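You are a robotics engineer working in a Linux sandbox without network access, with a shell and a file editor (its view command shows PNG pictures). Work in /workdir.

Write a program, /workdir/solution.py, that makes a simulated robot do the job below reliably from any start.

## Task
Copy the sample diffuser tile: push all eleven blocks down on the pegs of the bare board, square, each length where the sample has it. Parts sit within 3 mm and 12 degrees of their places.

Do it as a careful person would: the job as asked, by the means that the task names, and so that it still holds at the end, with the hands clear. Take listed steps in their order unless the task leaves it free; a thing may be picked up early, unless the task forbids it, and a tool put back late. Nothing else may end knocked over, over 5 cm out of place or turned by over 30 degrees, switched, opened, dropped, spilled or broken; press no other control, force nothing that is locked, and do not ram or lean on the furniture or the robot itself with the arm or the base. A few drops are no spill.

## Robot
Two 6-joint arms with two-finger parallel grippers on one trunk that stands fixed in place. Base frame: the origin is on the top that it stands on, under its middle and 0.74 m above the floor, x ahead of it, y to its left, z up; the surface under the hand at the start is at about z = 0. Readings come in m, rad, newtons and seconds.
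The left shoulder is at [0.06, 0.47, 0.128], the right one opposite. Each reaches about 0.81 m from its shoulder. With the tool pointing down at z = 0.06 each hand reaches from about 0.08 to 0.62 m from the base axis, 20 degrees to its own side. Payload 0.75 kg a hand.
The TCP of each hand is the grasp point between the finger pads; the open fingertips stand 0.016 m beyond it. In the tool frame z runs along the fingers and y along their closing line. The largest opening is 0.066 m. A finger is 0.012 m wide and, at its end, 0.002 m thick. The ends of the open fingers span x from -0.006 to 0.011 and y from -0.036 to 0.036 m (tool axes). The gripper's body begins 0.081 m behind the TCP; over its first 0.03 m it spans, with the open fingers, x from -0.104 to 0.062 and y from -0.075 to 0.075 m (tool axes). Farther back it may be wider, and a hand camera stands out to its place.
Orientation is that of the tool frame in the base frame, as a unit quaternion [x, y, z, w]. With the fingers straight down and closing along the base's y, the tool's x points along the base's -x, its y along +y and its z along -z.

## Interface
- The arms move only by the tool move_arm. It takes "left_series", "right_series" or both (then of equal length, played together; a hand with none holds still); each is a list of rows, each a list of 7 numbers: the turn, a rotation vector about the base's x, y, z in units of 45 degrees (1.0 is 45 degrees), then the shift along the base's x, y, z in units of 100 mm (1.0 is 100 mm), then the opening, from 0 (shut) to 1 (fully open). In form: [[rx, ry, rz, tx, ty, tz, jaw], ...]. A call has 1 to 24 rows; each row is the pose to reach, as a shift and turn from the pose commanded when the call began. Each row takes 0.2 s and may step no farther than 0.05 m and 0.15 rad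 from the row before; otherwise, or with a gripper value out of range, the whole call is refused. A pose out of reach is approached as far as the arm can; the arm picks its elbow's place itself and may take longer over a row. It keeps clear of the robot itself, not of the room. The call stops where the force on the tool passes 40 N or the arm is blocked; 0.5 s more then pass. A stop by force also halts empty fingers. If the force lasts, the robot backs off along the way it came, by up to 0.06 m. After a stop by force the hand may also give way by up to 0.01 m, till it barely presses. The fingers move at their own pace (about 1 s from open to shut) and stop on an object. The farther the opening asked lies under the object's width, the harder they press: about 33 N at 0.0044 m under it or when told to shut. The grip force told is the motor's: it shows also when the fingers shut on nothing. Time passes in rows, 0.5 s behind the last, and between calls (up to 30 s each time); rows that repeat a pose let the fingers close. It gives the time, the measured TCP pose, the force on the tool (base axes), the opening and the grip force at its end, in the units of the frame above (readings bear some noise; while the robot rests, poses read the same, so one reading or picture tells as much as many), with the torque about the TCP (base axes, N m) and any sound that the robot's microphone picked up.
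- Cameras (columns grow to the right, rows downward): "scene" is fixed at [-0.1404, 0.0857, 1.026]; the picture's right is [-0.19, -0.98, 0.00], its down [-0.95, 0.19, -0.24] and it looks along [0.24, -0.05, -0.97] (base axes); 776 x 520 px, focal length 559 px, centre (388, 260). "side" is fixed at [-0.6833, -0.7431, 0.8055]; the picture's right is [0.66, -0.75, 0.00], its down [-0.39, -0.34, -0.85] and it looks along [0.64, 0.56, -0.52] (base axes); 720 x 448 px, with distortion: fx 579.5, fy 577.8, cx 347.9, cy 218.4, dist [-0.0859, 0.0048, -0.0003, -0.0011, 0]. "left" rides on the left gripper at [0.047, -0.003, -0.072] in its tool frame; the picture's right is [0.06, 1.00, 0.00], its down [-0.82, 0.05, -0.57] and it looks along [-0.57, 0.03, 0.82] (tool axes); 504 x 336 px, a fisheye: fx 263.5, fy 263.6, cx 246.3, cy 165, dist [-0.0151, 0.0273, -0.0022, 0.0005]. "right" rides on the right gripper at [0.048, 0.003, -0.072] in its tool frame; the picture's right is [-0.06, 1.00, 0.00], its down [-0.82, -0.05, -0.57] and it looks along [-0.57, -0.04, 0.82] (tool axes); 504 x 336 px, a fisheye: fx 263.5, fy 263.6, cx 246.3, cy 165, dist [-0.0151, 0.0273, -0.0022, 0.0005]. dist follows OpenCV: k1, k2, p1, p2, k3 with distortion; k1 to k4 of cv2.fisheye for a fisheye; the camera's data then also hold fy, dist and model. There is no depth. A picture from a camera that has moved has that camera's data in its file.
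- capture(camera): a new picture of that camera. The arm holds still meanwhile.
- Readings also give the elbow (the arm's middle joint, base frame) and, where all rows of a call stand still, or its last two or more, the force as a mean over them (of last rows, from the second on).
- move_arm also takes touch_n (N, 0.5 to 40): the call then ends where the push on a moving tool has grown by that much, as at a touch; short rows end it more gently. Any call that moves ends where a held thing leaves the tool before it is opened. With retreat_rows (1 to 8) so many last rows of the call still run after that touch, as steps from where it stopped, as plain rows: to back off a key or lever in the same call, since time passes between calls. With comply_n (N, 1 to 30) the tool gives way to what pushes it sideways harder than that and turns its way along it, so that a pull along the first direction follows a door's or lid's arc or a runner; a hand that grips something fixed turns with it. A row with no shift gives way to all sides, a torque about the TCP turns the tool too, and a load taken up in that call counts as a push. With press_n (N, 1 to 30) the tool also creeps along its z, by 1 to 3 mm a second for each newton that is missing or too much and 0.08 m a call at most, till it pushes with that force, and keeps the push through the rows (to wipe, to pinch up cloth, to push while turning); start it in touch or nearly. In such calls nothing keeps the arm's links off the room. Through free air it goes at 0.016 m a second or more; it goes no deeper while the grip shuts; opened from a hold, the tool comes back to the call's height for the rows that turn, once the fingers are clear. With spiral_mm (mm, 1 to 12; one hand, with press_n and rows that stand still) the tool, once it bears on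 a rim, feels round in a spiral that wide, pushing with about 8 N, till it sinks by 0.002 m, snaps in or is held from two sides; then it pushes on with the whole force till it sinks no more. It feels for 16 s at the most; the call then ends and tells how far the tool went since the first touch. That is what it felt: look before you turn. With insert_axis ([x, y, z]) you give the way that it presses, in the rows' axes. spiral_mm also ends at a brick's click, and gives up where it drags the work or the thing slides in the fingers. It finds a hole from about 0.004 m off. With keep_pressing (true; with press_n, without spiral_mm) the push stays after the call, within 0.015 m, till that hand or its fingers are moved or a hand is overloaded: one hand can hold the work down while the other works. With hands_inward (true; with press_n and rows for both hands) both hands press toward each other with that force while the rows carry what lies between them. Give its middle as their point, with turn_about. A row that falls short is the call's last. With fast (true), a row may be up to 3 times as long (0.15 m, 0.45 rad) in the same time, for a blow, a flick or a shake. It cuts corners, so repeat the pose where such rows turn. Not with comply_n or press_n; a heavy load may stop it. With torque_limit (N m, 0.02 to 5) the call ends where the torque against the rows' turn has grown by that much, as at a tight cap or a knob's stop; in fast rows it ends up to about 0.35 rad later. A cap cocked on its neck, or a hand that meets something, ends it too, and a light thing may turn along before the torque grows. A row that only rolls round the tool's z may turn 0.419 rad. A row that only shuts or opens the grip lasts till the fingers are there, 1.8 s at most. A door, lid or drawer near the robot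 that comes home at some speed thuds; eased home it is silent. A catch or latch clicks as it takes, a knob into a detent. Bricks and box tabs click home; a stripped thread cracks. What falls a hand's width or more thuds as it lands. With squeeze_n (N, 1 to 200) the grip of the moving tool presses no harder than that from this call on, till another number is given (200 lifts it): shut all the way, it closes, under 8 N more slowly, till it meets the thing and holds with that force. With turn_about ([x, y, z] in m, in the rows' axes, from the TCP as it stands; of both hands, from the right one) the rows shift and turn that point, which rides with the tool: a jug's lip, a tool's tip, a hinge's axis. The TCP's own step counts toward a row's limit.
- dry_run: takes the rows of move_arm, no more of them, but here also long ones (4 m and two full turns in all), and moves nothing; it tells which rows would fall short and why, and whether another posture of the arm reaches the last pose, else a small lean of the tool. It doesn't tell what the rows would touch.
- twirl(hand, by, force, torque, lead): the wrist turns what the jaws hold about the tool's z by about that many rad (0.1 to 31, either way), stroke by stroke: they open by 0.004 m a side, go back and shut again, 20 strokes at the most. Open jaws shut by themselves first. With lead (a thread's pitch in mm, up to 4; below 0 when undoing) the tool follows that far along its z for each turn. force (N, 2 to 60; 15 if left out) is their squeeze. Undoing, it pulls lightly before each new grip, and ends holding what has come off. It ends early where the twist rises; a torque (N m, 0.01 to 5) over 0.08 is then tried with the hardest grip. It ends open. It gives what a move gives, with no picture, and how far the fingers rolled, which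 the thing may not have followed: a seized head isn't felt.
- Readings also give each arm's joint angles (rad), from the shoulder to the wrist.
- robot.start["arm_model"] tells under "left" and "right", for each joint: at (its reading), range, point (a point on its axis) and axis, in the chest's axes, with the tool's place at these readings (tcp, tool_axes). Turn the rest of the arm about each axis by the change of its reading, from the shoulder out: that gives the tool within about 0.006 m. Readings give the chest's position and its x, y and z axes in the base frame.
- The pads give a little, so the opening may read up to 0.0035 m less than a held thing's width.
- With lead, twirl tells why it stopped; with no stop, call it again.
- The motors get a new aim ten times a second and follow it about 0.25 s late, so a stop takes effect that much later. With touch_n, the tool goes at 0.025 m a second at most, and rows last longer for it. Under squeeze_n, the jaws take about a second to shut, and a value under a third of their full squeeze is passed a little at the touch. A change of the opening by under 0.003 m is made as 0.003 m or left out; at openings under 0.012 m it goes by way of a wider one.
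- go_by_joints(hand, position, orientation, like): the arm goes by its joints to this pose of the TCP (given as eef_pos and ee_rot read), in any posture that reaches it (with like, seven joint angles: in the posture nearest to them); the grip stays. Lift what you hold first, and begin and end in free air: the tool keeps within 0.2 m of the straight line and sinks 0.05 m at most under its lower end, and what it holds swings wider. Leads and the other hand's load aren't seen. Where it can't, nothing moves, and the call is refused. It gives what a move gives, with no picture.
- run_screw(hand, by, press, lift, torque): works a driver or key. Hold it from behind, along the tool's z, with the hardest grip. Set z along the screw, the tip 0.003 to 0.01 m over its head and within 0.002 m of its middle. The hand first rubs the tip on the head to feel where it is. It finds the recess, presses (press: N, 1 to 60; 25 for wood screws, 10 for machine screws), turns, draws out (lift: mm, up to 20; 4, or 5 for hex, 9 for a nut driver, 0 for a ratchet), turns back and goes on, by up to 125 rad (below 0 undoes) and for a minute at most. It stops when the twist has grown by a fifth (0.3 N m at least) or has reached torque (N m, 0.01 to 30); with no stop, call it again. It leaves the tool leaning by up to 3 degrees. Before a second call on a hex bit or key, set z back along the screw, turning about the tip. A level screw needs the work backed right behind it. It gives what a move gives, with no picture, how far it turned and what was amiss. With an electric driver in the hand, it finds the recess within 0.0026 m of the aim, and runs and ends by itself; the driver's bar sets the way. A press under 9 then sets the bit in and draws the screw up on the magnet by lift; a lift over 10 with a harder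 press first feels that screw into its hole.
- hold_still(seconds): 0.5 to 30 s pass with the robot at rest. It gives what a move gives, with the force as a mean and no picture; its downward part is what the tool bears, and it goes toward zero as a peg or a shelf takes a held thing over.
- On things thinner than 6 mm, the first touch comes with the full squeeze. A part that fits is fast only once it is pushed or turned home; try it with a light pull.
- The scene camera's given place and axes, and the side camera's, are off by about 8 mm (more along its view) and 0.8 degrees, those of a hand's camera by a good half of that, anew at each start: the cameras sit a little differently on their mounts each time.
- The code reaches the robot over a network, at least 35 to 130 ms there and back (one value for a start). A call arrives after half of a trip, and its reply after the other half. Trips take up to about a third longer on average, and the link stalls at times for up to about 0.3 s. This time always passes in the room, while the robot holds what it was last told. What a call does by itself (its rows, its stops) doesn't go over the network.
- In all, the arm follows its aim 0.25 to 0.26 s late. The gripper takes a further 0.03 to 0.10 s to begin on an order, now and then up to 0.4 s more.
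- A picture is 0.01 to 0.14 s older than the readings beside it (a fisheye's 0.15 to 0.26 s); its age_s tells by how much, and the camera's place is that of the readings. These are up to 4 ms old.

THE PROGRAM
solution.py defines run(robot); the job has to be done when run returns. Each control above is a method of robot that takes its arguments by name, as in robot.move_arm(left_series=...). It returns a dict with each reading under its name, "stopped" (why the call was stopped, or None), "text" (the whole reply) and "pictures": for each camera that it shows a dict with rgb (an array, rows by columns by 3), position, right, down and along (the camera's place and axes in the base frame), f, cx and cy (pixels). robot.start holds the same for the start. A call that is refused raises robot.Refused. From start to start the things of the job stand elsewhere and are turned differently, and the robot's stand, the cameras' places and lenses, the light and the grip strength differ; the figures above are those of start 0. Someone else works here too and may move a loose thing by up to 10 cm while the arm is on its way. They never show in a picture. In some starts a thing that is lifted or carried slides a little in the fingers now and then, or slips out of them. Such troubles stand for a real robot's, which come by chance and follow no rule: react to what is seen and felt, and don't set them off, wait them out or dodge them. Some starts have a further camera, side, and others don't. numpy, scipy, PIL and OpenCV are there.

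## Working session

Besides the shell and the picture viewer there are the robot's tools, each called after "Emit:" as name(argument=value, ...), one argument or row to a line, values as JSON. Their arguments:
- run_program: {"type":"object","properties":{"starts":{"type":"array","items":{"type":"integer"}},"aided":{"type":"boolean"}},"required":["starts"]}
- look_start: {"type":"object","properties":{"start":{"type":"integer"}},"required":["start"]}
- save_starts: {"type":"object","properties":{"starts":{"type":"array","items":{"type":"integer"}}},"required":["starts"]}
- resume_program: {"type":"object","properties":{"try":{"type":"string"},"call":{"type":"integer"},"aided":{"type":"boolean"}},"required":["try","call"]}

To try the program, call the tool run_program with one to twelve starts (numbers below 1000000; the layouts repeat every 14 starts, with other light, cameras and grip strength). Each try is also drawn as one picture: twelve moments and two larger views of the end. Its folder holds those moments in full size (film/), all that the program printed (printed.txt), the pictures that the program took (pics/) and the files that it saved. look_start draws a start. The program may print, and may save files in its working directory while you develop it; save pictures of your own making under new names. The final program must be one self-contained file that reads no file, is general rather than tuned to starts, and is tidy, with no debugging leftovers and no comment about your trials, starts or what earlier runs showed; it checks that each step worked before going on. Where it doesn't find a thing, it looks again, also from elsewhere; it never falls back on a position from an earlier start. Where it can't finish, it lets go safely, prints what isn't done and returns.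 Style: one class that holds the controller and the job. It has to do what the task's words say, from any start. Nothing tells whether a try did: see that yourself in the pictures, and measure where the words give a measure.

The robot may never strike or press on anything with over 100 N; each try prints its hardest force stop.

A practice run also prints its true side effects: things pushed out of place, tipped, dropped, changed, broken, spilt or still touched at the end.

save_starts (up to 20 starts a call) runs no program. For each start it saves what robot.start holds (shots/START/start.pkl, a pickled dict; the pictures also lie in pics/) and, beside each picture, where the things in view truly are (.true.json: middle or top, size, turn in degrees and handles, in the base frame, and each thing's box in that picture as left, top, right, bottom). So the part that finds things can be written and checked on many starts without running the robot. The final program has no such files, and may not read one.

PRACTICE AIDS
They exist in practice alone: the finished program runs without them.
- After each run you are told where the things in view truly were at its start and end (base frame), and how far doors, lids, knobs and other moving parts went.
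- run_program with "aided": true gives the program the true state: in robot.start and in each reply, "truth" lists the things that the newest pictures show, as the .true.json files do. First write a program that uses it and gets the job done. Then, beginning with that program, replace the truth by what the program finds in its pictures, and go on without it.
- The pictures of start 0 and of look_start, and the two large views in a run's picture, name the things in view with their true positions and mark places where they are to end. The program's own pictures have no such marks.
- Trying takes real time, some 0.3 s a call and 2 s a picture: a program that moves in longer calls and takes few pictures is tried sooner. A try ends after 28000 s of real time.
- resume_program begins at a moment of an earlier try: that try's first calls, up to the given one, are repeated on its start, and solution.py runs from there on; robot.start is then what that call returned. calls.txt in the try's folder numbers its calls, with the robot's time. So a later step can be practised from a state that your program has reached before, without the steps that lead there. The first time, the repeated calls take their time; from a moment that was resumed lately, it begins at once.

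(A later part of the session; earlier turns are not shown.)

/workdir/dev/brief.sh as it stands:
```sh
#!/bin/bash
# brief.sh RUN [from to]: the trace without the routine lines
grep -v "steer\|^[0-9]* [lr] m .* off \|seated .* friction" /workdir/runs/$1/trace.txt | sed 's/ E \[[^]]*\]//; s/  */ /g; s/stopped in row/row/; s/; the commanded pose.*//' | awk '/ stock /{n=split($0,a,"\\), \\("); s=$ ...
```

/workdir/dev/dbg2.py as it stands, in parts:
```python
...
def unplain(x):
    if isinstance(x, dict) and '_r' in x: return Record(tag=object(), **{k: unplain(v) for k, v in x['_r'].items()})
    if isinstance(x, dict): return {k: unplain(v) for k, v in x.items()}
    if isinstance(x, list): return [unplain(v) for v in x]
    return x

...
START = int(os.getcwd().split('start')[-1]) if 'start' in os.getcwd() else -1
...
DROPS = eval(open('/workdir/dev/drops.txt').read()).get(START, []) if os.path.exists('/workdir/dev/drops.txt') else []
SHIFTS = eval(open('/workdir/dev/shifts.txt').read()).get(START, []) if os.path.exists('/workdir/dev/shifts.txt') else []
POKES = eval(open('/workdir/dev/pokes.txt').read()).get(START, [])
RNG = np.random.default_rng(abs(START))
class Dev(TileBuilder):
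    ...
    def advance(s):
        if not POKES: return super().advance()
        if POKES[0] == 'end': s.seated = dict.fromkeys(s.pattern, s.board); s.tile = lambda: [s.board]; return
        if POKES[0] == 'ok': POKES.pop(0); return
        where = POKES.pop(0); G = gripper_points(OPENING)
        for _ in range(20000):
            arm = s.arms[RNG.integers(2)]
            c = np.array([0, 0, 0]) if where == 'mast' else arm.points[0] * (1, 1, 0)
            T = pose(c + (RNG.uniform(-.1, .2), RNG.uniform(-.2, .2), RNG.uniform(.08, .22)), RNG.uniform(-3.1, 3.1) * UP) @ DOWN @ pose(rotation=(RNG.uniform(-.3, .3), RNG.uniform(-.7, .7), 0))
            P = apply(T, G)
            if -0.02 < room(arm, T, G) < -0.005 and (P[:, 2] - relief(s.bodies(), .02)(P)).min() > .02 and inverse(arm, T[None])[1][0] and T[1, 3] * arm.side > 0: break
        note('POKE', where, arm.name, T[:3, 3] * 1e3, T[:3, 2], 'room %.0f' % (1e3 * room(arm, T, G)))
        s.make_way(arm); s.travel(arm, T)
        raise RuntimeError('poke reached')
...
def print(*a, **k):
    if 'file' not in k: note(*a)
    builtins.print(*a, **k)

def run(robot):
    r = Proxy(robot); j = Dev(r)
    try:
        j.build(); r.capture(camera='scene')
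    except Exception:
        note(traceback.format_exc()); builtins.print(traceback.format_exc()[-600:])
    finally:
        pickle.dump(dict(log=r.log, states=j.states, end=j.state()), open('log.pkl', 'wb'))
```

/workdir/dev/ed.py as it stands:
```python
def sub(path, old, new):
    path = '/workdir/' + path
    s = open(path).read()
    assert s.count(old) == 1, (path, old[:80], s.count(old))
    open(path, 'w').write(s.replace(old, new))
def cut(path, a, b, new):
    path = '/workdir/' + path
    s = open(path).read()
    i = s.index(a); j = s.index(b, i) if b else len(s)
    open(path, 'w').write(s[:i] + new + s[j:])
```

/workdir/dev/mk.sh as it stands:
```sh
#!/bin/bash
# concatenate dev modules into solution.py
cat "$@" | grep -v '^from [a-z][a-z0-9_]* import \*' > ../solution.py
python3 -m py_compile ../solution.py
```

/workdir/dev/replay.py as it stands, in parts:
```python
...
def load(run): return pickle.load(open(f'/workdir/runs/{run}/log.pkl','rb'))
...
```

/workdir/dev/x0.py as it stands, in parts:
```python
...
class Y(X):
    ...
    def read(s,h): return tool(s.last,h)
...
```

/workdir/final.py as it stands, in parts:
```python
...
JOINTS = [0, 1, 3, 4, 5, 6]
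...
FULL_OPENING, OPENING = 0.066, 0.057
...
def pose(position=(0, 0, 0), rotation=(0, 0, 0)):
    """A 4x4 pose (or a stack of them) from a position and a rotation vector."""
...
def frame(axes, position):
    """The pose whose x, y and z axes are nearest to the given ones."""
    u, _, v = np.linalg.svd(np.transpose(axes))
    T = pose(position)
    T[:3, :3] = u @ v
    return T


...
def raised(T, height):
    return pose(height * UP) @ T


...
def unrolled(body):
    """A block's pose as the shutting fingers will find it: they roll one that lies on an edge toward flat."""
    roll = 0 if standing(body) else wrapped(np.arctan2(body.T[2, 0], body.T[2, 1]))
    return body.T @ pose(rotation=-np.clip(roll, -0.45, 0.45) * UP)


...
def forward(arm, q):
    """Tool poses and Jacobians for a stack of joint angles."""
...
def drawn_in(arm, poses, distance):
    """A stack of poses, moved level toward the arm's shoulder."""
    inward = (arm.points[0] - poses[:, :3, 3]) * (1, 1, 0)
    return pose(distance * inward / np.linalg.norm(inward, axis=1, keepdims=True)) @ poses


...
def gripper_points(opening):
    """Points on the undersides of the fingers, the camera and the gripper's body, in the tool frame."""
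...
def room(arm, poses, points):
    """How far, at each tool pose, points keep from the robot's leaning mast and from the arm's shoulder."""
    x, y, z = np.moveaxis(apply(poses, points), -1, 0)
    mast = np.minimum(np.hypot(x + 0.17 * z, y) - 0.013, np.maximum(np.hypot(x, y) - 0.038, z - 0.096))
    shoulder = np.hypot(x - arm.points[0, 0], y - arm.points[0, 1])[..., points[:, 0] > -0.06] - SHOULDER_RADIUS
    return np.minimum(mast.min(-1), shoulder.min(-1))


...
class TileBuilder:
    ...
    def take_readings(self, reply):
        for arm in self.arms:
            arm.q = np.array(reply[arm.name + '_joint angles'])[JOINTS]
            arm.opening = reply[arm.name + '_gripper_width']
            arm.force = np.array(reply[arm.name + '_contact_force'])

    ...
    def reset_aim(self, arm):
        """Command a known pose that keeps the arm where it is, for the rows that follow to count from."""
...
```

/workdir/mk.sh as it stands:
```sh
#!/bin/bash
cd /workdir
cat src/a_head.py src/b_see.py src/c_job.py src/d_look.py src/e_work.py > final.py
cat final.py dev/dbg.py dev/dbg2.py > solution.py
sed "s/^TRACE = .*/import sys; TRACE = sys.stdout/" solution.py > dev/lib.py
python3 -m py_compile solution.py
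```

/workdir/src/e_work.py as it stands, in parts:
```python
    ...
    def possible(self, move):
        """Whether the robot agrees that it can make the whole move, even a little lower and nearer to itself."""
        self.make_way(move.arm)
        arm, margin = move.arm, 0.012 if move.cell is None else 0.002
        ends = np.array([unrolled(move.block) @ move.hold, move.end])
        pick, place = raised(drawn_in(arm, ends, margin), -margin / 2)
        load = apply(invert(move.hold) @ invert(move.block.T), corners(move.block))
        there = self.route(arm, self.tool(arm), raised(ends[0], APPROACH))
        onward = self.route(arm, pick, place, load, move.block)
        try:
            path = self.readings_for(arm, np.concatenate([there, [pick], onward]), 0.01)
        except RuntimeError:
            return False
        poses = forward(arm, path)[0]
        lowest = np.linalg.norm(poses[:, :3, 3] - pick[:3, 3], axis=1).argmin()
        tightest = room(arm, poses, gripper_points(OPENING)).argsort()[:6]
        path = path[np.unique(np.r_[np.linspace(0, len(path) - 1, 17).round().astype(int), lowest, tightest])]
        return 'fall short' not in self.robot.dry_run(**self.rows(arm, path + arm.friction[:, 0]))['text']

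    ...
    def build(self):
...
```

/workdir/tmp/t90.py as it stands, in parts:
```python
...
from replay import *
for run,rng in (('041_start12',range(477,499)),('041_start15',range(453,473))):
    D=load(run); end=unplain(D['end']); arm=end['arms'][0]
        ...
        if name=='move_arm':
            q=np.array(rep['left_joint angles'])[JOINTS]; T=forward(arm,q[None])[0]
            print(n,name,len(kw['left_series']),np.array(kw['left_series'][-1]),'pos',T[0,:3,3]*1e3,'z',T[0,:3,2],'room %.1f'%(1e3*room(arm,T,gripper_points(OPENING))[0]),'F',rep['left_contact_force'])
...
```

```bash
cd /workdir; python3 - <<'E'
import sys; sys.path.insert(0,'dev')
from ed import *
from replay import *
P=[]
for run,n in (('041_start12',479),('041_start15',455),('041_start14',555)):
    D=load(run); arm=unplain(D['end'])['arms'][0]
    q=np.array(D['log'][n][2]['left_joint angles'])[JOINTS]; T=forward(arm,q[None])[0][0]
    P.append(pose((-0.015,-0.015,0))@T)
M=np.diag([1,-1,1,1.])
L=[]
for T in P: L+=[(0,T.round(5).tolist()),'ok',(1,(M@T@M).round(5).tolist()),'ok']
open('dev/pokes.txt','w').write(repr({4:L+['end']}))
sub('dev/dbg2.py', "s.seated = dict.fromkeys(s.pattern, s.board); s.tile = lambda: [s.board]; return", "s.pattern = {}; return")
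sub('dev/dbg2.py', "        for _ in range(20000):\n", "        if not isinstance(where, str): arm, T = s.arms[where[0]], frame(np.array(where[1])[:3, :3].T, np.array(where[1])[:3, 3]); where = 0\n        for _ in range(20000 * bool(where)):\n")
print(np.array(P)[:,:3,3])
E
./mk.sh
```

```text
[[ 0.    0.08  0.09]
 [-0.03  0.1   0.11]
 [ 0.    0.01  0.19]]
[[ 0.    0.08  0.09]
 [-0.03  0.1   0.11]
 [ 0.    0.01  0.19]]
```

Emit:
run_program(
  starts=[4],
  aided=true,
)

```text
start 4: the program ran to its end; ended at 133 s after 57 calls; force stops 0; side effects: none; picture: runs/043_start4/film.png
truly, at the start (base frame, m): pegged diffuser board middle [0.165, -0.069, 0.015], turned -96.0 degrees; medium diffuser block middle [0.099, 0.099, 0.028], turned -103.0 degrees; short diffuser block middle [-0.003, -0.314, 0.015], turned -80.0 degrees; long diffuser block middle [0.188, -0.25, 0.04], turned -100.0 degrees; short diffuser block middle [0.0, 0.172, 0.015], turned -124.0 degrees; short diffuser block middle [0.24, -0.316, 0.015], turned -65.0 degrees; extra long diffuser block middle [0.106, 0.202, 0.053], turned -62.0 degrees; long diffuser block middle [0.228, 0.131, 0.04], turned -77.0 degrees; long diffuser block middle [0.017, -0.223, 0.04], turned -70.0 degrees; short diffuser block middle [0.202, 0.214, 0.015], turned -102.0 degrees; extra long diffuser block middle [0.291, -0.199, 0.053], turned -109.0 degrees; medium diffuser block middle [0.121, -0.292, 0.028], turned -58.0 degrees; sample diffuser tile middle [0.362, 0.056, 0.062], turned -81.0 degrees; sample sign middle [0.49, -0.238, 0.107], turned -61.0 degrees; offcuts carton middle [0.5, 0.408, 0.06], turned -86.0 degrees
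truly, at the end (base frame, m): pegged diffuser board middle [0.165, -0.069, 0.015], turned -96.0 degrees; medium diffuser block middle [0.099, 0.099, 0.028], turned -103.0 degrees; short diffuser block middle [-0.003, -0.314, 0.015], turned -80.0 degrees; long diffuser block middle [0.188, -0.25, 0.04], turned -100.0 degrees; short diffuser block middle [0.0, 0.172, 0.015], turned -124.0 degrees; short diffuser block middle [0.24, -0.316, 0.015], turned -65.0 degrees; extra long diffuser block middle [0.106, 0.202, 0.053], turned -62.0 degrees; long diffuser block middle [0.228, 0.131, 0.04], turned -77.0 degrees; long diffuser block middle [0.017, -0.223, 0.04], turned -70.0 degrees; short diffuser block middle [0.202, 0.214, 0.015], turned -102.0 degrees; extra long diffuser block middle [0.291, -0.199, 0.053], turned -109.0 degrees; medium diffuser block middle [0.121, -0.292, 0.028], turned -58.0 degrees; offcuts carton middle [0.5, 0.408, 0.06], turned -86.0 degrees; sample sign middle [0.49, -0.238, 0.107], turned -61.0 degrees
Trouble: the left arm was stopped on its way
Trouble: the right arm was stopped on its way
Trouble: the left arm was stopped on its way
Trouble: the right arm was stopped on its way
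Trouble: the left arm was stopped on its way
Trouble: the right arm was stopped on its way
```

```bash
cd /workdir; dev/brief.sh 043_start4 | grep -v stock | tail -50
```

```text
7 l m 0.97/577 b0.97 F [-1. 5. -2.] 0.2s
10 r m 0.96/615 b0.96 F [-1. -3. 0.] 0.2s
12 r m 0.00/0 b0.00 F [ 0. -0. -2.] 0.3s
15 l m 0.00/0 b0.00 F [ 2. -0. 3.] 0.3s
pattern te be br or be br - te or be te be scenery 17 carton [array([498.53, 401.45])] mounts [array([-3.48, 1.91, 2.49]), array([-5.28, 2.19, 0.18])]
POKE 0 left [ 2.88 81.19 92.1 ] [ 0.63 -0.05 -0.77] room -2
17 move_arm ["left hand out of reach, approached as far as the arm can: row 5 (row 5: the arm would meet the robot's body; short by 0.02 m and 0.087 rad)"]
Trouble: the left arm was stopped on its way
POKE 0 right [ 2.88 -81.19 92.1 ] [ 0.63 0.05 -0.77] room -2
24 move_arm ["right hand out of reach, approached as far as the arm can: row 5 (row 5: the arm would meet the robot's body; short by 0.02 m and 0.07 rad)"]
Trouble: the right arm was stopped on its way
POKE 0 left [-30.82 95.81 108.86] [ 0.53 0.2 -0.83] room 2
31 move_arm ["left hand out of reach, approached as far as the arm can: row 3 (row 3: the arm would meet the robot's body; short by 0.032 m and 0.105 rad)"]
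Trouble: the left arm was stopped on its way
POKE 0 right [-30.82 -95.81 108.86] [ 0.53 -0.2 -0.83] room 2
38 move_arm ["right hand out of reach, approached as far as the arm can: row 3 (row 3: the arm would meet the robot's body; short by 0.029 m and 0.105 rad)"]
REFUSED go_by_joints it found no way there; nothing moved
Trouble: the right arm was stopped on its way
POKE 0 left [ 1.99 14.3 186.65] [ 0.69 -0.68 -0.26] room -9
45 move_arm ["left hand out of reach, approached as far as the arm can: row 6 (row 6: the arm would meet the robot's body; short by 0.028 m and 0.105 rad)"]
Trouble: the left arm was stopped on its way
POKE 0 right [ 1.99 -14.3 186.65] [ 0.69 0.68 -0.26] room -9
51 move_arm ["right hand out of reach, approached as far as the arm can: row 6 (row 6: the arm would meet the robot's body; short by 0.022 m and 0.087 rad)"]
Trouble: the right arm was stopped on its way
```

```bash
cd /workdir; cat > tmp/t92.py <<'E'
import sys; sys.path.insert(0,'/workdir/dev')
from replay import *
D=load(sys.argv[1]); end=unplain(D['end'])
for n in range(int(sys.argv[2]),min(int(sys.argv[3]),len(D['log']))):
    name,kw,rep=D['log'][n]
    for arm in end['arms']:
        if name=='move_arm' and arm.name+'_series' in kw:
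            q=np.array(rep[arm.name+'_joint angles'])[JOINTS]; T=forward(arm,q[None])[0]
            builtins.print(n,arm.name[0],len(kw[arm.name+'_series']),np.array(kw[arm.name+'_series'][-1][:6]),'pos',T[0,:3,3]*1e3,'z',T[0,:3,2],'room %.1f'%(1e3*room(arm,T,gripper_points(OPENING))[0]),'SHORT'*('out of reach' in rep['text']))
E
python3 tmp/t92.py 043_start4 16 58
```

```text
16 l 24 [ 1.47 -0.1  -2.59 -2.21 -2.04 -1.75] pos [ 71.01 150.57 148.19] z [ 0.56  0.05 -0.83] room 30.9 
17 l 6 [ 0.23 -0.11 -0.48 -0.72 -0.67 -0.66] pos [13.13 95.88 91.21] z [ 0.62 -0.02 -0.79] room 1.8 SHORT
19 l 3 [-0.02  0.01 -0.01 -0.01 -0.02  0.55] pos [ 11.16  95.44 135.93] z [ 0.62 -0.02 -0.78] room 0.6 
20 l 24 [-0.88  0.38  2.8   2.52  3.45  1.09] pos [257.34 436.31 251.75] z [-0.01  0.09 -1.  ] room 53.2 
21 l 5 [-0.13 -0.04  0.47 -0.1   0.3   0.2 ] pos [249.56 465.69 271.94] z [ 0.01 -0.01 -1.  ] room 41.4 
23 r 24 [-0.92 -0.15  2.78 -1.62  2.95 -1.53] pos [  87.98 -177.42  112.64] z [ 0.49 -0.18 -0.86] room 44.0 
24 r 6 [-0.1  -0.11  0.6  -0.87  0.91 -0.29] pos [  16.01 -100.81   86.36] z [ 0.59 -0.02 -0.81] room 3.0 SHORT
26 r 3 [ 0.01  0.01  0.01 -0.01  0.02  0.54] pos [ 15.52 -99.16 130.23] z [ 0.58 -0.02 -0.81] room 1.6 
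27 r 24 [ 0.89  0.31 -2.82  2.43 -3.43  1.13] pos [ 256.66 -438.4   247.96] z [-0.   -0.06 -1.  ] room 50.4 
28 r 5 [ 0.13 -0.05 -0.47 -0.1  -0.29  0.21] pos [ 245.9  -466.31  268.37] z [ 0.03  0.03 -1.  ] room 36.3 
30 l 24 [ 0.87  0.16 -2.87 -2.19 -3.16 -1.52] pos [ 32.94 154.6  121.28] z [ 0.4   0.3  -0.87] room 12.5 
31 l 4 [ 0.08 -0.05 -0.36 -0.61 -0.58 -0.2 ] pos [ -5.83 117.76 107.17] z [ 0.47  0.26 -0.84] room -2.8 SHORT
33 l 3 [-0.01  0.01 -0.01 -0.01 -0.01  0.54] pos [ -7.48 118.64 149.74] z [ 0.47  0.27 -0.84] room -3.5 
34 l 24 [-0.87 -0.09  2.87  2.59  3.36  1.06] pos [252.6  451.08 263.04] z [-0.02  0.02 -1.  ] room 48.0 
35 l 3 [-0.04 -0.04  0.24 -0.05  0.2   0.09] pos [248.6  470.03 273.26] z [ 0.02 -0.01 -1.  ] room 39.7 
37 r 24 [-0.86  0.17  2.88 -2.19  3.15 -1.53] pos [  30.02 -158.37  118.04] z [ 0.37 -0.3  -0.88] room 16.8 
38 r 4 [-0.07 -0.05  0.37 -0.61  0.6  -0.18] pos [ -10.11 -118.34  106.58] z [ 0.44 -0.26 -0.86] room -1.6 SHORT
40 r 3 [ 0.02  0.02  0.02 -0.03  0.05  0.56] pos [ -12.17 -115.81  148.62] z [ 0.44 -0.27 -0.86] room -6.5 
41 r 24 [ 0.87 -0.08 -2.9   2.65 -3.43  1.06] pos [ 251.07 -455.02  261.68] z [-0.    0.01 -1.  ] room 44.3 
42 r 3 [ 0.04 -0.04 -0.24 -0.04 -0.13  0.09] pos [ 247.02 -467.95  270.35] z [ 0.03  0.04 -1.  ] room 37.4 
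44 l 24 [ 1.35 -1.15 -2.36 -1.53 -3.35 -0.82] pos [ 98.29 142.8  190.16] z [ 0.88 -0.2  -0.42] room 46.0 
45 l 7 [ 0.04 -0.25 -0.72 -0.92 -1.26 -0.16] pos [ 22.42  36.99 176.52] z [ 0.75 -0.58 -0.3 ] room 8.1 SHORT
47 l 24 [-0.75  1.28  2.5   2.14  3.7   0.74] pos [235.21 405.55 244.82] z [ 0.08  0.31 -0.95] room 44.3 
48 l 7 [-0.44 -0.    0.58  0.16  0.64  0.23] pos [250.81 469.67 267.37] z [ 0.   -0.02 -1.  ] room 43.6 
50 r 24 [-1.35 -1.13  2.35 -1.52  3.28 -0.84] pos [  97.71 -144.91  188.39] z [ 0.87  0.19 -0.45] room 47.6 
51 r 7 [-0.03 -0.26  0.72 -0.9   1.26 -0.15] pos [ 22.22 -38.06 173.93] z [ 0.74  0.59 -0.32] room 8.8 SHORT
53 r 24 [ 0.74  1.29 -2.48  2.11 -3.67  0.74] pos [ 232.71 -402.77  243.24] z [ 0.08 -0.28 -0.96] room 42.2 
54 r 7 [ 0.43 -0.01 -0.58  0.19 -0.65  0.26] pos [ 251.83 -465.75  268.33] z [ 0.02  0.04 -1.  ] room 43.1 
```

```bash
cd /workdir; python3 - <<'E'
import pickle,numpy as np,glob
np.set_printoptions(precision=3,suppress=True)
for s in range(20):
    try: d=pickle.load(open(f'shots/{s}/start.pkl','rb'))
    except Exception: continue
    print(s,np.array(d['pictures']['scene']['position']),np.array(d['chest position']), np.array(d['arm_model']['left']['point'][0]))
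E
grep -n "^4[78][0-9] " runs/041_start12/trace.txt | cut -c1-200 | head
```

```text
0 [-0.14   0.086  1.026] [-0.    -0.     0.128] [ 0.06   0.47  -0.048]
1 [-0.028  0.099  0.982] [0.    0.    0.128] [ 0.06   0.47  -0.048]
2 [-0.07  -0.314  1.03 ] [ 0.    -0.     0.128] [ 0.06   0.47  -0.048]
3 [-0.185  0.282  1.299] [-0.     0.     0.128] [ 0.06   0.47  -0.048]
4 [-0.012 -0.061  1.034] [0.    0.    0.128] [ 0.06   0.47  -0.048]
5 [-0.069  0.106  1.011] [0.    0.    0.128] [ 0.06   0.47  -0.048]
6 [-0.021  0.089  1.046] [0.    0.    0.128] [ 0.06   0.47  -0.048]
7 [-0.144 -0.131  0.989] [-0.    -0.     0.128] [ 0.06   0.47  -0.048]
8 [-0.141  0.008  0.956] [-0.     0.     0.128] [ 0.06   0.47  -0.048]
9 [-0.039 -0.175  1.045] [-0.     0.     0.128] [ 0.06   0.47  -0.048]
10 [-0.023  0.157  0.972] [ 0.    -0.     0.128] [ 0.06   0.47  -0.048]
11 [-0.08  -0.146  0.974] [0.    0.    0.128] [ 0.06   0.47  -0.048]
12 [0.009 0.201 1.005] [0.    0.    0.128] [ 0.06   0.47  -0.048]
13 [0.052 0.161 1.067] [ 0.    -0.     0.128] [ 0.06   0.47  -0.048]
14 [0.021 0.163 1.045] [-0.    -0.     0.128] [ 0.06   0.47  -0.048]
15 [-0.058  0.064  0.98 ] [-0.     0.     0.128] [ 0.06   0.47  -0.048]
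16 [-0.106  0.07   1.089] [ 0.    -0.     0.128] [ 0.06   0.47  -0.048]
17 [0.077 0.093 1.01 ] [0.    0.    0.128] [ 0.06   0.47  -0.048]
18 [-0.125  0.03   0.996] [-0.     0.     0.128] [ 0.06   0.47  -0.048]
19 [-0.148 -0.027  0.989] [0.    0.    0.128] [ 0.06   0.47  -0.048]
320:472 l m 0.94/374 b0.91 E [ 8.1  5.6 -2.3 -0.6 -3.1 -1.3]  F [-1.  3. -0.] 0.1s
322:476 stock [('br-', 56, 101, 18)]
325:479 move_arm ["left hand out of reach, approached as far as the arm can: row 5 (row 5: the arm would meet the robot's body; short by 0.009 m and 0.035 rad)"]
327:481 move_arm ["left hand out of reach, approached as far as the arm can: row 1 (row 1: the arm would meet the robot's body; short by 0.01 m and 0.0 rad)"]
330:483 move_arm ["left hand out of reach, approached as far as the arm can: row 1 (row 1: the arm would meet the robot's body; short by 0.009 m and 0.0 rad)"]
333:485 move_arm ["left hand out of reach, approached as far as the arm can: row 1 (row 1: the arm would meet the robot's body; short by 0.012 m and 0.0 rad)"]
336:487 move_arm ["left hand out of reach, approached as far as the arm can: row 1 (row 1: the arm would meet the robot's body; short by 0.015 m and 0.017 rad)"]
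338:489 move_arm ["left hand out of reach, approached as far as the arm can: row 1 (row 1: the arm would meet the robot's body; short by 0.025 m and 0.017 rad)"]
```

```bash
cd /workdir; ls shots/*/pics/*side.png | tr '\n' ' '; python3 - <<'E'
from PIL import Image
import glob
ims=[]
for r in ('043_start4','041_start12','041_start15','041_start17'):
    im=Image.open(f'runs/{r}/film.png'); ims.append(im.crop((320,0,640,200)).resize((640,400)))
W=Image.new('RGB',(1280,800))
for i,im in enumerate(ims): W.paste(im,(640*(i%2),400*(i//2)))
W.save('tmp/masts.png')
E
```

```text
shots/0/pics/000_side.png shots/1/pics/000_side.png shots/10/pics/000_side.png shots/11/pics/000_side.png shots/12/pics/000_side.png shots/13/pics/000_side.png shots/14/pics/000_side.png shots/15/pics/000_side.png shots/16/pics/000_side.png shots/17/pics/000_side.png shots/18/pics/000_side.png shots/19/pics/000_side.png shots/2/pics/000_side.png shots/20/pics/000_side.png shots/21/pics/000_side.png shots/22/pics/000_side.png shots/23/pics/000_side.png shots/24/pics/000_side.png shots/25/pics/000_side.png shots/26/pics/000_side.png shots/27/pics/000_side.png shots/28/pics/000_side.png shots/29/pics/000_side.png shots/3/pics/000_side.png shots/30/pics/000_side.png shots/31/pics/000_side.png shots/32/pics/000_side.png shots/33/pics/000_side.png shots/34/pics/000_side.png shots/35/pics/000_side.png shots/36/pics/000_side.png shots/37/pics/000_side.png shots/38/pics/000_side.png shots/39/pics/000_side.png shots/4/pics/000_side.png shots/40/pics/000_side.png shots/41/pics/000_side.png shots/42/pics/000_side.png shots/43/pics/000_side.png shots/44/pics/000_side.png shots/45/pics/000_side.png shots/46/pics/000_side.png shots/47/pics/000_side.png shots/48/pics/000_side.png shots/49/pics/000_side.png shots/5/pics/000_side.png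 shots/50/pics/000_side.png shots/51/pics/000_side.png shots/52/pics/000_side.png shots/53/pics/000_side.png shots/6/pics/000_side.png shots/7/pics/000_side.png shots/8/pics/000_side.png shots/9/pics/000_side.png 
```

View /workdir/tmp/masts.png

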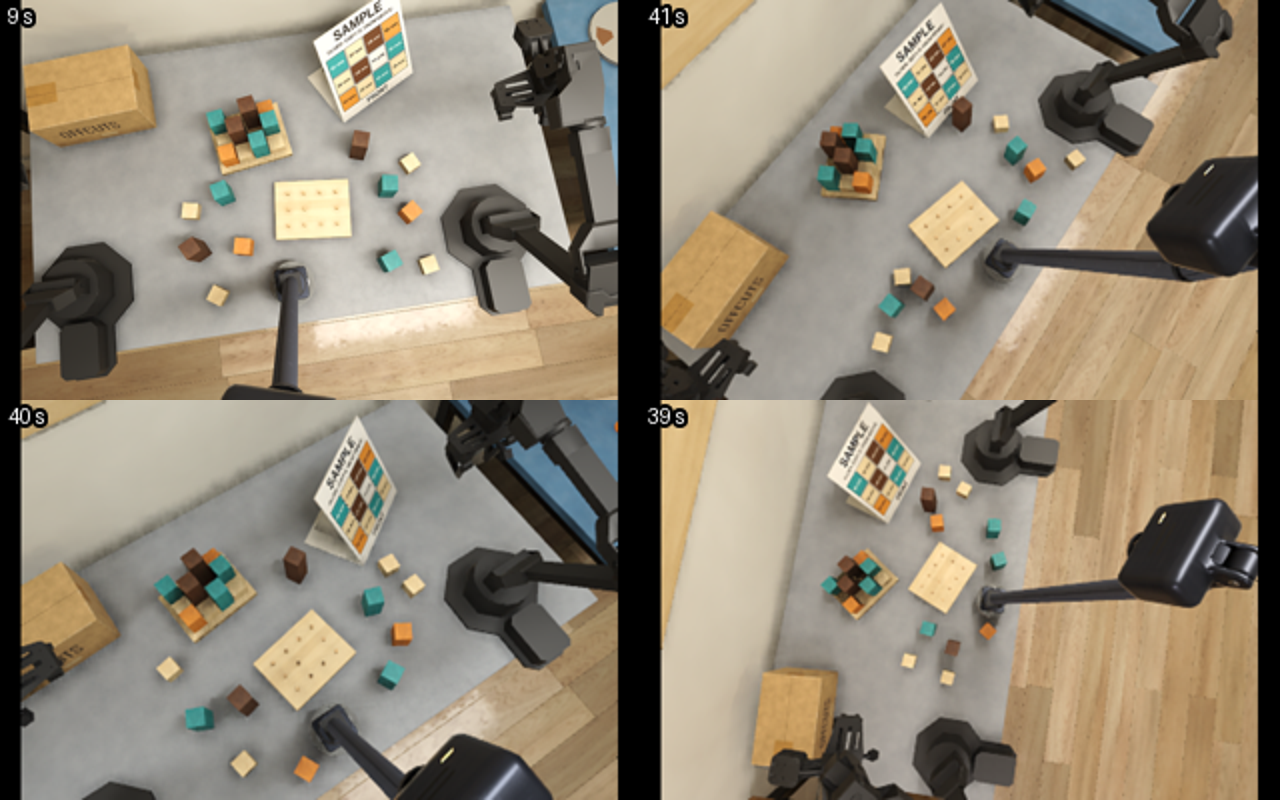

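```bash
cd /workdir; python3 - <<'E'
import sys; sys.path.insert(0,'dev')
from ed import *
sub('dev/dbg2.py', """    try:
        j.build(); r.capture""", """    if START in RESUME:
        old = unplain(pickle.load(open('/workdir/runs/%s/log.pkl' % RESUME[START], 'rb'))['end']); old.pop('aimed', None)
        vars(j).update(old); j.take_readings(robot.start); DROPS.clear()
        for a in j.arms: a.balks = int(a.name == 'left'); a.tried = a.tried[:len(a.tried) - 18 * a.balks]; j.reset_aim(a)
        Dev.clear_hands = Dev.survey = lambda s: None; POKES.append('fail')
    try:
        j.build(); r.capture""")
sub('dev/dbg2.py', "        if POKES[0] == 'ok'", "        if POKES[0] == 'fail': POKES.pop(0); raise RuntimeError('resumed')\n        if POKES[0] == 'ok'")
sub('dev/dbg2.py', "RNG = np", "RESUME = eval(open('/workdir/dev/resume.txt').read())\nRNG = np")
E
echo '{}' > dev/pokes.txt; echo "{12:'041_start12',15:'041_start15'}" > dev/resume.txt; ./mk.sh
```

```text
(no output)
```

Emit:
resume_program(
  try="041_start12",
  call=480,
  aided=true,
)

```text
start 12: the program ran to its end; ended at 770 s after 134 calls; force stops 0; side effects: none; picture: runs/044_start12/film.png
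truly, at the start (base frame, m): pegged diffuser board middle [0.149, -0.01, 0.015], turned -103.0 degrees; medium diffuser block middle [0.049, 0.17, 0.028], turned -104.0 degrees; short diffuser block middle [-0.01, -0.325, 0.015], turned -109.0 degrees; long diffuser block middle [0.021, -0.123, 0.04], turned -86.0 degrees; short diffuser block middle [0.123, 0.308, 0.015], turned -69.0 degrees; short diffuser block middle [0.202, -0.301, 0.015], turned -139.0 degrees; extra long diffuser block middle [0.113, 0.162, 0.053], turned -90.0 degrees; long diffuser block middle [0.149, 0.232, 0.04], turned -93.0 degrees; long diffuser block middle [0.126, -0.246, 0.04], turned -103.0 degrees; short diffuser block middle [0.173, 0.166, 0.015], turned -48.0 degrees; extra long diffuser block middle [0.29, -0.247, 0.053], turned -99.0 degrees; medium diffuser block middle [0.059, -0.235, 0.028], turned -114.0 degrees; sample diffuser tile middle [0.446, 0.011, 0.062], turned -60.0 degrees; sample sign middle [0.41, -0.275, 0.107], turned -92.0 degrees; offcuts carton middle [0.5, 0.408, 0.06], turned -86.0 degrees
truly, at the end (base frame, m): pegged diffuser board middle [0.15, -0.016, 0.015], turned -105.0 degrees; medium diffuser block middle [0.172, -0.082, 0.046], turned 165.0 degrees; short diffuser block middle [0.099, -0.062, 0.033], turned 75.0 degrees; long diffuser block middle [0.135, -0.072, 0.058], turned -105.0 degrees; short diffuser block middle [0.164, 0.039, 0.033], turned -14.0 degrees; short diffuser block middle [0.191, -0.008, 0.033], turned -104.0 degrees; extra long diffuser block middle [0.155, 0.002, 0.071], turned -105.0 degrees; long diffuser block middle [0.201, 0.03, 0.058], turned -105.0 degrees; long diffuser block middle [0.108, -0.025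, 0.058], turned 165.0 degrees; short diffuser block middle [0.118, 0.012, 0.033], turned 75.0 degrees; extra long diffuser block middle [0.181, -0.044, 0.071], turned 165.0 degrees; medium diffuser block middle [0.127, 0.048, 0.046], turned -15.0 degrees; sample sign middle [0.41, -0.275, 0.107], turned -92.0 degrees; offcuts carton middle [0.5, 0.408, 0.06], turned -86.0 degrees
Trouble: resumed
Trouble: the left arm was stopped on its way
Trouble: the left arm was stopped on its way
Trouble: the left arm was stopped on its way
```

Emit:
resume_program(
  try="041_start15",
  call=456,
  aided=true,
)

```text
start 15: the program ran to its end; ended at 741 s after 146 calls; force stops 0; side effects: none; picture: runs/045_start15/film.png
truly, at the start (base frame, m): pegged diffuser board middle [0.159, -0.03, 0.015], turned -79.0 degrees; medium diffuser block middle [-0.033, 0.087, 0.028], turned -63.0 degrees; short diffuser block middle [0.164, -0.324, 0.015], turned -87.0 degrees; long diffuser block middle [0.177, -0.219, 0.04], turned -110.0 degrees; short diffuser block middle [0.044, 0.186, 0.015], turned -78.0 degrees; short diffuser block middle [0.235, -0.308, 0.015], turned -94.0 degrees; extra long diffuser block middle [0.143, 0.123, 0.053], turned -77.0 degrees; long diffuser block middle [0.163, 0.215, 0.04], turned -113.0 degrees; long diffuser block middle [0.025, -0.155, 0.04], turned -63.0 degrees; short diffuser block middle [0.295, 0.224, 0.015], turned -78.0 degrees; extra long diffuser block middle [0.337, -0.122, 0.053], turned -61.0 degrees; medium diffuser block middle [0.085, -0.231, 0.028], turned -122.0 degrees; sample diffuser tile middle [0.402, 0.076, 0.062], turned -82.0 degrees; sample sign middle [0.395, -0.314, 0.107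], turned -57.0 degrees; offcuts carton middle [0.5, 0.408, 0.06], turned -86.0 degrees
truly, at the end (base frame, m): pegged diffuser board middle [0.157, -0.027, 0.015], turned -78.0 degrees; medium diffuser block middle [0.109, 0.021, 0.046], turned 102.0 degrees; short diffuser block middle [0.116, -0.017, 0.033], turned -78.0 degrees; long diffuser block middle [0.169, -0.084, 0.058], turned -168.0 degrees; short diffuser block middle [0.132, -0.091, 0.033], turned 102.0 degrees; short diffuser block middle [0.146, 0.029, 0.033], turned 12.0 degrees; extra long diffuser block middle [0.154, -0.009, 0.071], turned -79.0 degrees; long diffuser block middle [0.124, -0.054, 0.058], turned 12.0 degrees; long diffuser block middle [0.183, 0.036, 0.058], turned -78.0 degrees; short diffuser block middle [0.191, -0.002, 0.033], turned -78.0 degrees; extra long diffuser block middle [0.198, -0.038, 0.071], turned 101.0 degrees; medium diffuser block middle [0.206, -0.075, 0.046], turned -169.0 degrees; sample sign middle [0.395, -0.314, 0.107], turned -57.0 degrees; offcuts carton middle [0.5, 0.408, 0.06], turned -86.0 degrees
Trouble: resumed
Trouble: the left arm was stopped on its way
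```

```bash
cd /workdir; dev/brief.sh 044_start12 | grep -v "stock\|pick err\|held" | cut -c1-190 | head -50; python3 tmp/t92.py 044_start12 1 8; echo; dev/brief.sh 045_start15 | grep -v "stock\|pick err\|held" | cut -c1-190 | head -30; python3 tmp/t92.py 045_start15 1 8
```

```text
Trouble: resumed
3 move_arm ["left hand out of reach, approached as far as the arm can: row 1 (row 1: the arm would meet the robot's body; short by 0.012 m and 0.0 rad)"]
Trouble: the left arm was stopped on its way
== move left brown [103.26 123.53] cell None cost 15.5 pitch 67 tip 24 1.2s
 target [ 60. 150. -0.] axis [0. 0. 1.]
15 move_arm ["left hand out of reach, approached as far as the arm can: row 1 (row 1: the arm would meet the robot's body; short by 0.01 m and 0.0 rad)"]
Trouble: the left arm was stopped on its way
== move left brown [103.09 123.13] cell None cost 16.3 pitch 76 tip 24 1.3s
 target [ 90. 180. 0.] axis [0. 0. 1.]
27 move_arm ["left hand out of reach, approached as far as the arm can: row 1 (row 1: the arm would meet the robot's body; short by 0.005 m and 0.0 rad)"]
Trouble: the left arm was stopped on its way
33 dry_run ["left hand would fall short: row 10 (row 10: the arm would meet the robot's body; short by 0.022 m and 0.0 rad; another posture of the arm reaches the "]
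34 dry_run ["left hand would fall short: row 10 (row 10: the arm would meet the robot's body; short by 0.025 m and 0.0 rad; another posture of the arm reaches the "]
35 dry_run ["left hand would fall short: row 10 (row 10: the arm would meet the robot's body; short by 0.022 m and 0.0 rad; another posture of the arm reaches the "]
36 dry_run ["left hand would fall short: row 11, 12 (row 11: the arm would meet the robot's body; short by 0.021 m and 0.0 rad; another posture of the arm reaches "]
37 dry_run ["left hand would fall short: row 10, 11 (row 10: the arm would meet the robot's body; short by 0.02 m and 0.0 rad; another posture of the arm reaches t"]
38 dry_run ["left hand would fall short: row 10 (row 10: the arm would meet the robot's body; short by 0.026 m and 0.0 rad; another posture of the arm reaches the "]
39 dry_run ["left hand would fall short: row 10, 11 (row 10: the arm would meet the robot's body; short by 0.018 m and 0.0 rad; another posture of the arm reaches "]
40 dry_run ["left hand would fall short: row 11 (row 11: the arm would meet the robot's body; short by 0.027 m and 0.0 rad; another posture of the arm reaches the "]
41 dry_run ["left hand would fall short: row 10 (row 10: the arm would meet the robot's body; short by 0.024 m and 0.0 rad; another posture of the arm reaches the "]
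42 dry_run ["left hand would fall short: row 10 (row 10: the arm would meet the robot's body; short by 0.023 m and 0.0 rad; another posture of the arm reaches the "]
43 dry_run ["left hand would fall short: row 11 (row 11: the arm would meet the robot's body; short by 0.024 m and 0.0 rad; another posture of the arm reaches the "]
44 dry_run ["left hand would fall short: row 10 (row 10: the arm would meet the robot's body; short by 0.025 m and 0.0 rad; another posture of the arm reaches the "]
45 dry_run ["left hand would fall short: row 10 (row 10: the arm would meet the robot's body; short by 0.024 m and 0.0 rad; another posture of the arm reaches the "]
46 dry_run ["left hand would fall short: row 9 (row 9: the arm would meet the robot's body; short by 0.025 m and 0.0 rad; another posture of the arm reaches the la"]
47 dry_run ["left hand would fall short: row 10 (row 10: the arm would meet the robot's body; short by 0.023 m and 0.0 rad; another posture of the arm reaches the "]
48 dry_run ["left hand would fall short: row 10 (row 10: the arm would meet the robot's body; short by 0.021 m and 0.0 rad; another posture of the arm reaches the "]
49 dry_run ["left hand would fall short: row 10 (row 10: the arm would meet the robot's body; short by 0.024 m and 0.0 rad; another posture of the arm reaches the "]
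50 dry_run ["left hand would fall short: row 10, 11 (row 10: the arm would meet the robot's body; short by 0.019 m and 0.0 rad; another posture of the arm reaches "]
51 dry_run ["left hand would fall short: row 10 (row 10: the arm would meet the robot's body; short by 0.026 m and 0.0 rad; another posture of the arm reaches the "]
52 dry_run ["left hand would fall short: row 10, 11 (row 10: the arm would meet the robot's body; short by 0.019 m and 0.0 rad; another posture of the arm reaches "]
== move left brown [102.85 123.6 ] cell None cost 5.1 pitch 90 tip 0 11.6s
 target [142.88 247.12 18. ] axis [ 0.71 -0.71 0. ]
63 gripped 0.0351 29.9
71 l m 0.96/219 b0.88 F [-1. -1. -1.] 0.1s
== move left brown [143.8 246.59] cell None cost 1.0 pitch 65 tip 0 1.4s
 target [150. 210. -0.] axis [ 0. -0. 1.]
79 gripped 0.0351 30.1
88 l m 0.94/517 b0.93 F [ 1. -1. -2.] 0.1s
== move left brown [148.56 208.82] cell 5 cost 1.2 pitch 12 tip 0 0.5s
96 gripped 0.0351 30.5
132 l m 0.95/463 b0.95 F [ 0. 0. -1.] 0.1s
3 l 3 [-0.01  0.02 -0.01 -0.02 -0.02  0.54] pos [17.4  95.69 94.44] z [ 0.64 -0.03 -0.77] room 5.9 SHORT
5 l 4 [-0.    0.02 -0.03 -0.36  0.29  0.54] pos [-15.39 125.46 137.41] z [ 0.64 -0.01 -0.77] room 39.6 
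6 l 24 [-0.86  0.4   2.83  2.51  2.75  1.09] pos [230.22 395.9  252.99] z [-0.05  0.1  -0.99] room 45.5 
7 l 6 [-0.16 -0.06  0.6   0.19  0.63  0.23] pos [250.43 459.13 275.44] z [-0.02 -0.05 -1.  ] room 44.8 

REFUSED go_by_joints it found no way there; nothing moved
Trouble: resumed
3 move_arm ["left hand out of reach, approached as far as the arm can: row 1 (row 1: the arm would meet the robot's body; short by 0.017 m and 0.017 rad)"]
REFUSED go_by_joints it found no way there; nothing moved
Trouble: the left arm was stopped on its way
== move left teal [-8.38 76.87] cell None cost 3.5 pitch 45 tip 0 2.1s
 target [ 60. 180. 0.] axis [0. 0. 1.]
17 gripped 0.0348 32.5
26 l m 0.95/600 b0.96 F [-1. 1. -2.] 0.1s
== move left teal [ 61.5 178.42] cell 10 cost 2.5 pitch 12 tip 0 0.6s
34 gripped 0.0348 32.8
62 l m 0.95/438 b0.95 F [ 0. 0. -1.] 0.1s
== move left brown [146.11 123.13] cell 5 cost 0.0 pitch 0 tip 0 0.7s
70 gripped 0.0351 32.6
98 l m 0.95/569 b0.95 F [-1. 0. -0.] 0.2s
== move right brown [ 344.43 -118.89] cell 2 cost 4.0 pitch 24 tip 0 0.7s
107 gripped 0.0351 33.0
142 r m 0.86/374 b0.86 F [-0. -0. -1.] 0.1s
3 l 3 [-0.02  0.01 -0.   -0.01 -0.03  0.55] pos [-15.41 113.29 107.35] z [ 0.53  0.22 -0.82] room 8.8 SHORT
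5 l 4 [-0.02  0.02  0.01 -0.31  0.27  0.55] pos [-43.11 142.6  148.79] z [ 0.53  0.24 -0.81] room 42.7 
6 l 24 [-0.9  -0.12  2.88  3.01  2.96  1.05] pos [253.52 435.08 260.46] z [-0.03  0.1  -0.99] room 53.5 
7 l 4 [-0.06 -0.07  0.37 -0.04  0.37  0.13] pos [249.72 472.13 274.38] z [ 0.01  0.05 -1.  ] room 41.5 
```

```bash
cd /workdir; python3 - <<'E'
import sys; sys.path.insert(0,'dev')
from ed import *
sub('src/e_work.py', """        arm, margin = move.arm, 0.012 if move.cell is None else 0.002
        ends = np.array([unrolled(move.block) @ move.hold, move.end])
        pick, place = raised(drawn_in(arm, ends, margin), -margin / 2)
""", """        arm, margin, gripper = move.arm, 0.012 if move.cell is None else 0.002, gripper_points(OPENING)
        ends = np.array([unrolled(move.block) @ move.hold, move.end])
        pick, place = (raised(min(pair, key=lambda T: room(arm, T, gripper)), -margin / 2)
                       for pair in zip(ends, drawn_in(arm, ends, margin)))
""")
sub('src/e_work.py', "room(arm, poses, gripper_points(OPENING)).argsort()[:6]", "room(arm, poses, gripper).argsort()[:6]")
E
echo '{}' > dev/resume.txt; echo '{100:[0,3,5,7,9],101:[1,4,6,8,10],102:[2,4,7,9,10],103:[0,5,6,8,9],104:[1,2,4,7,10],105:[3,5,6,8,9],106:[0,2,6,9,10],107:[1,4,5,8,10]}' > dev/drops.txt; ./mk.sh; awk 'length>120' final.py; cp -r src src_v7
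```

```text
(no output)
```

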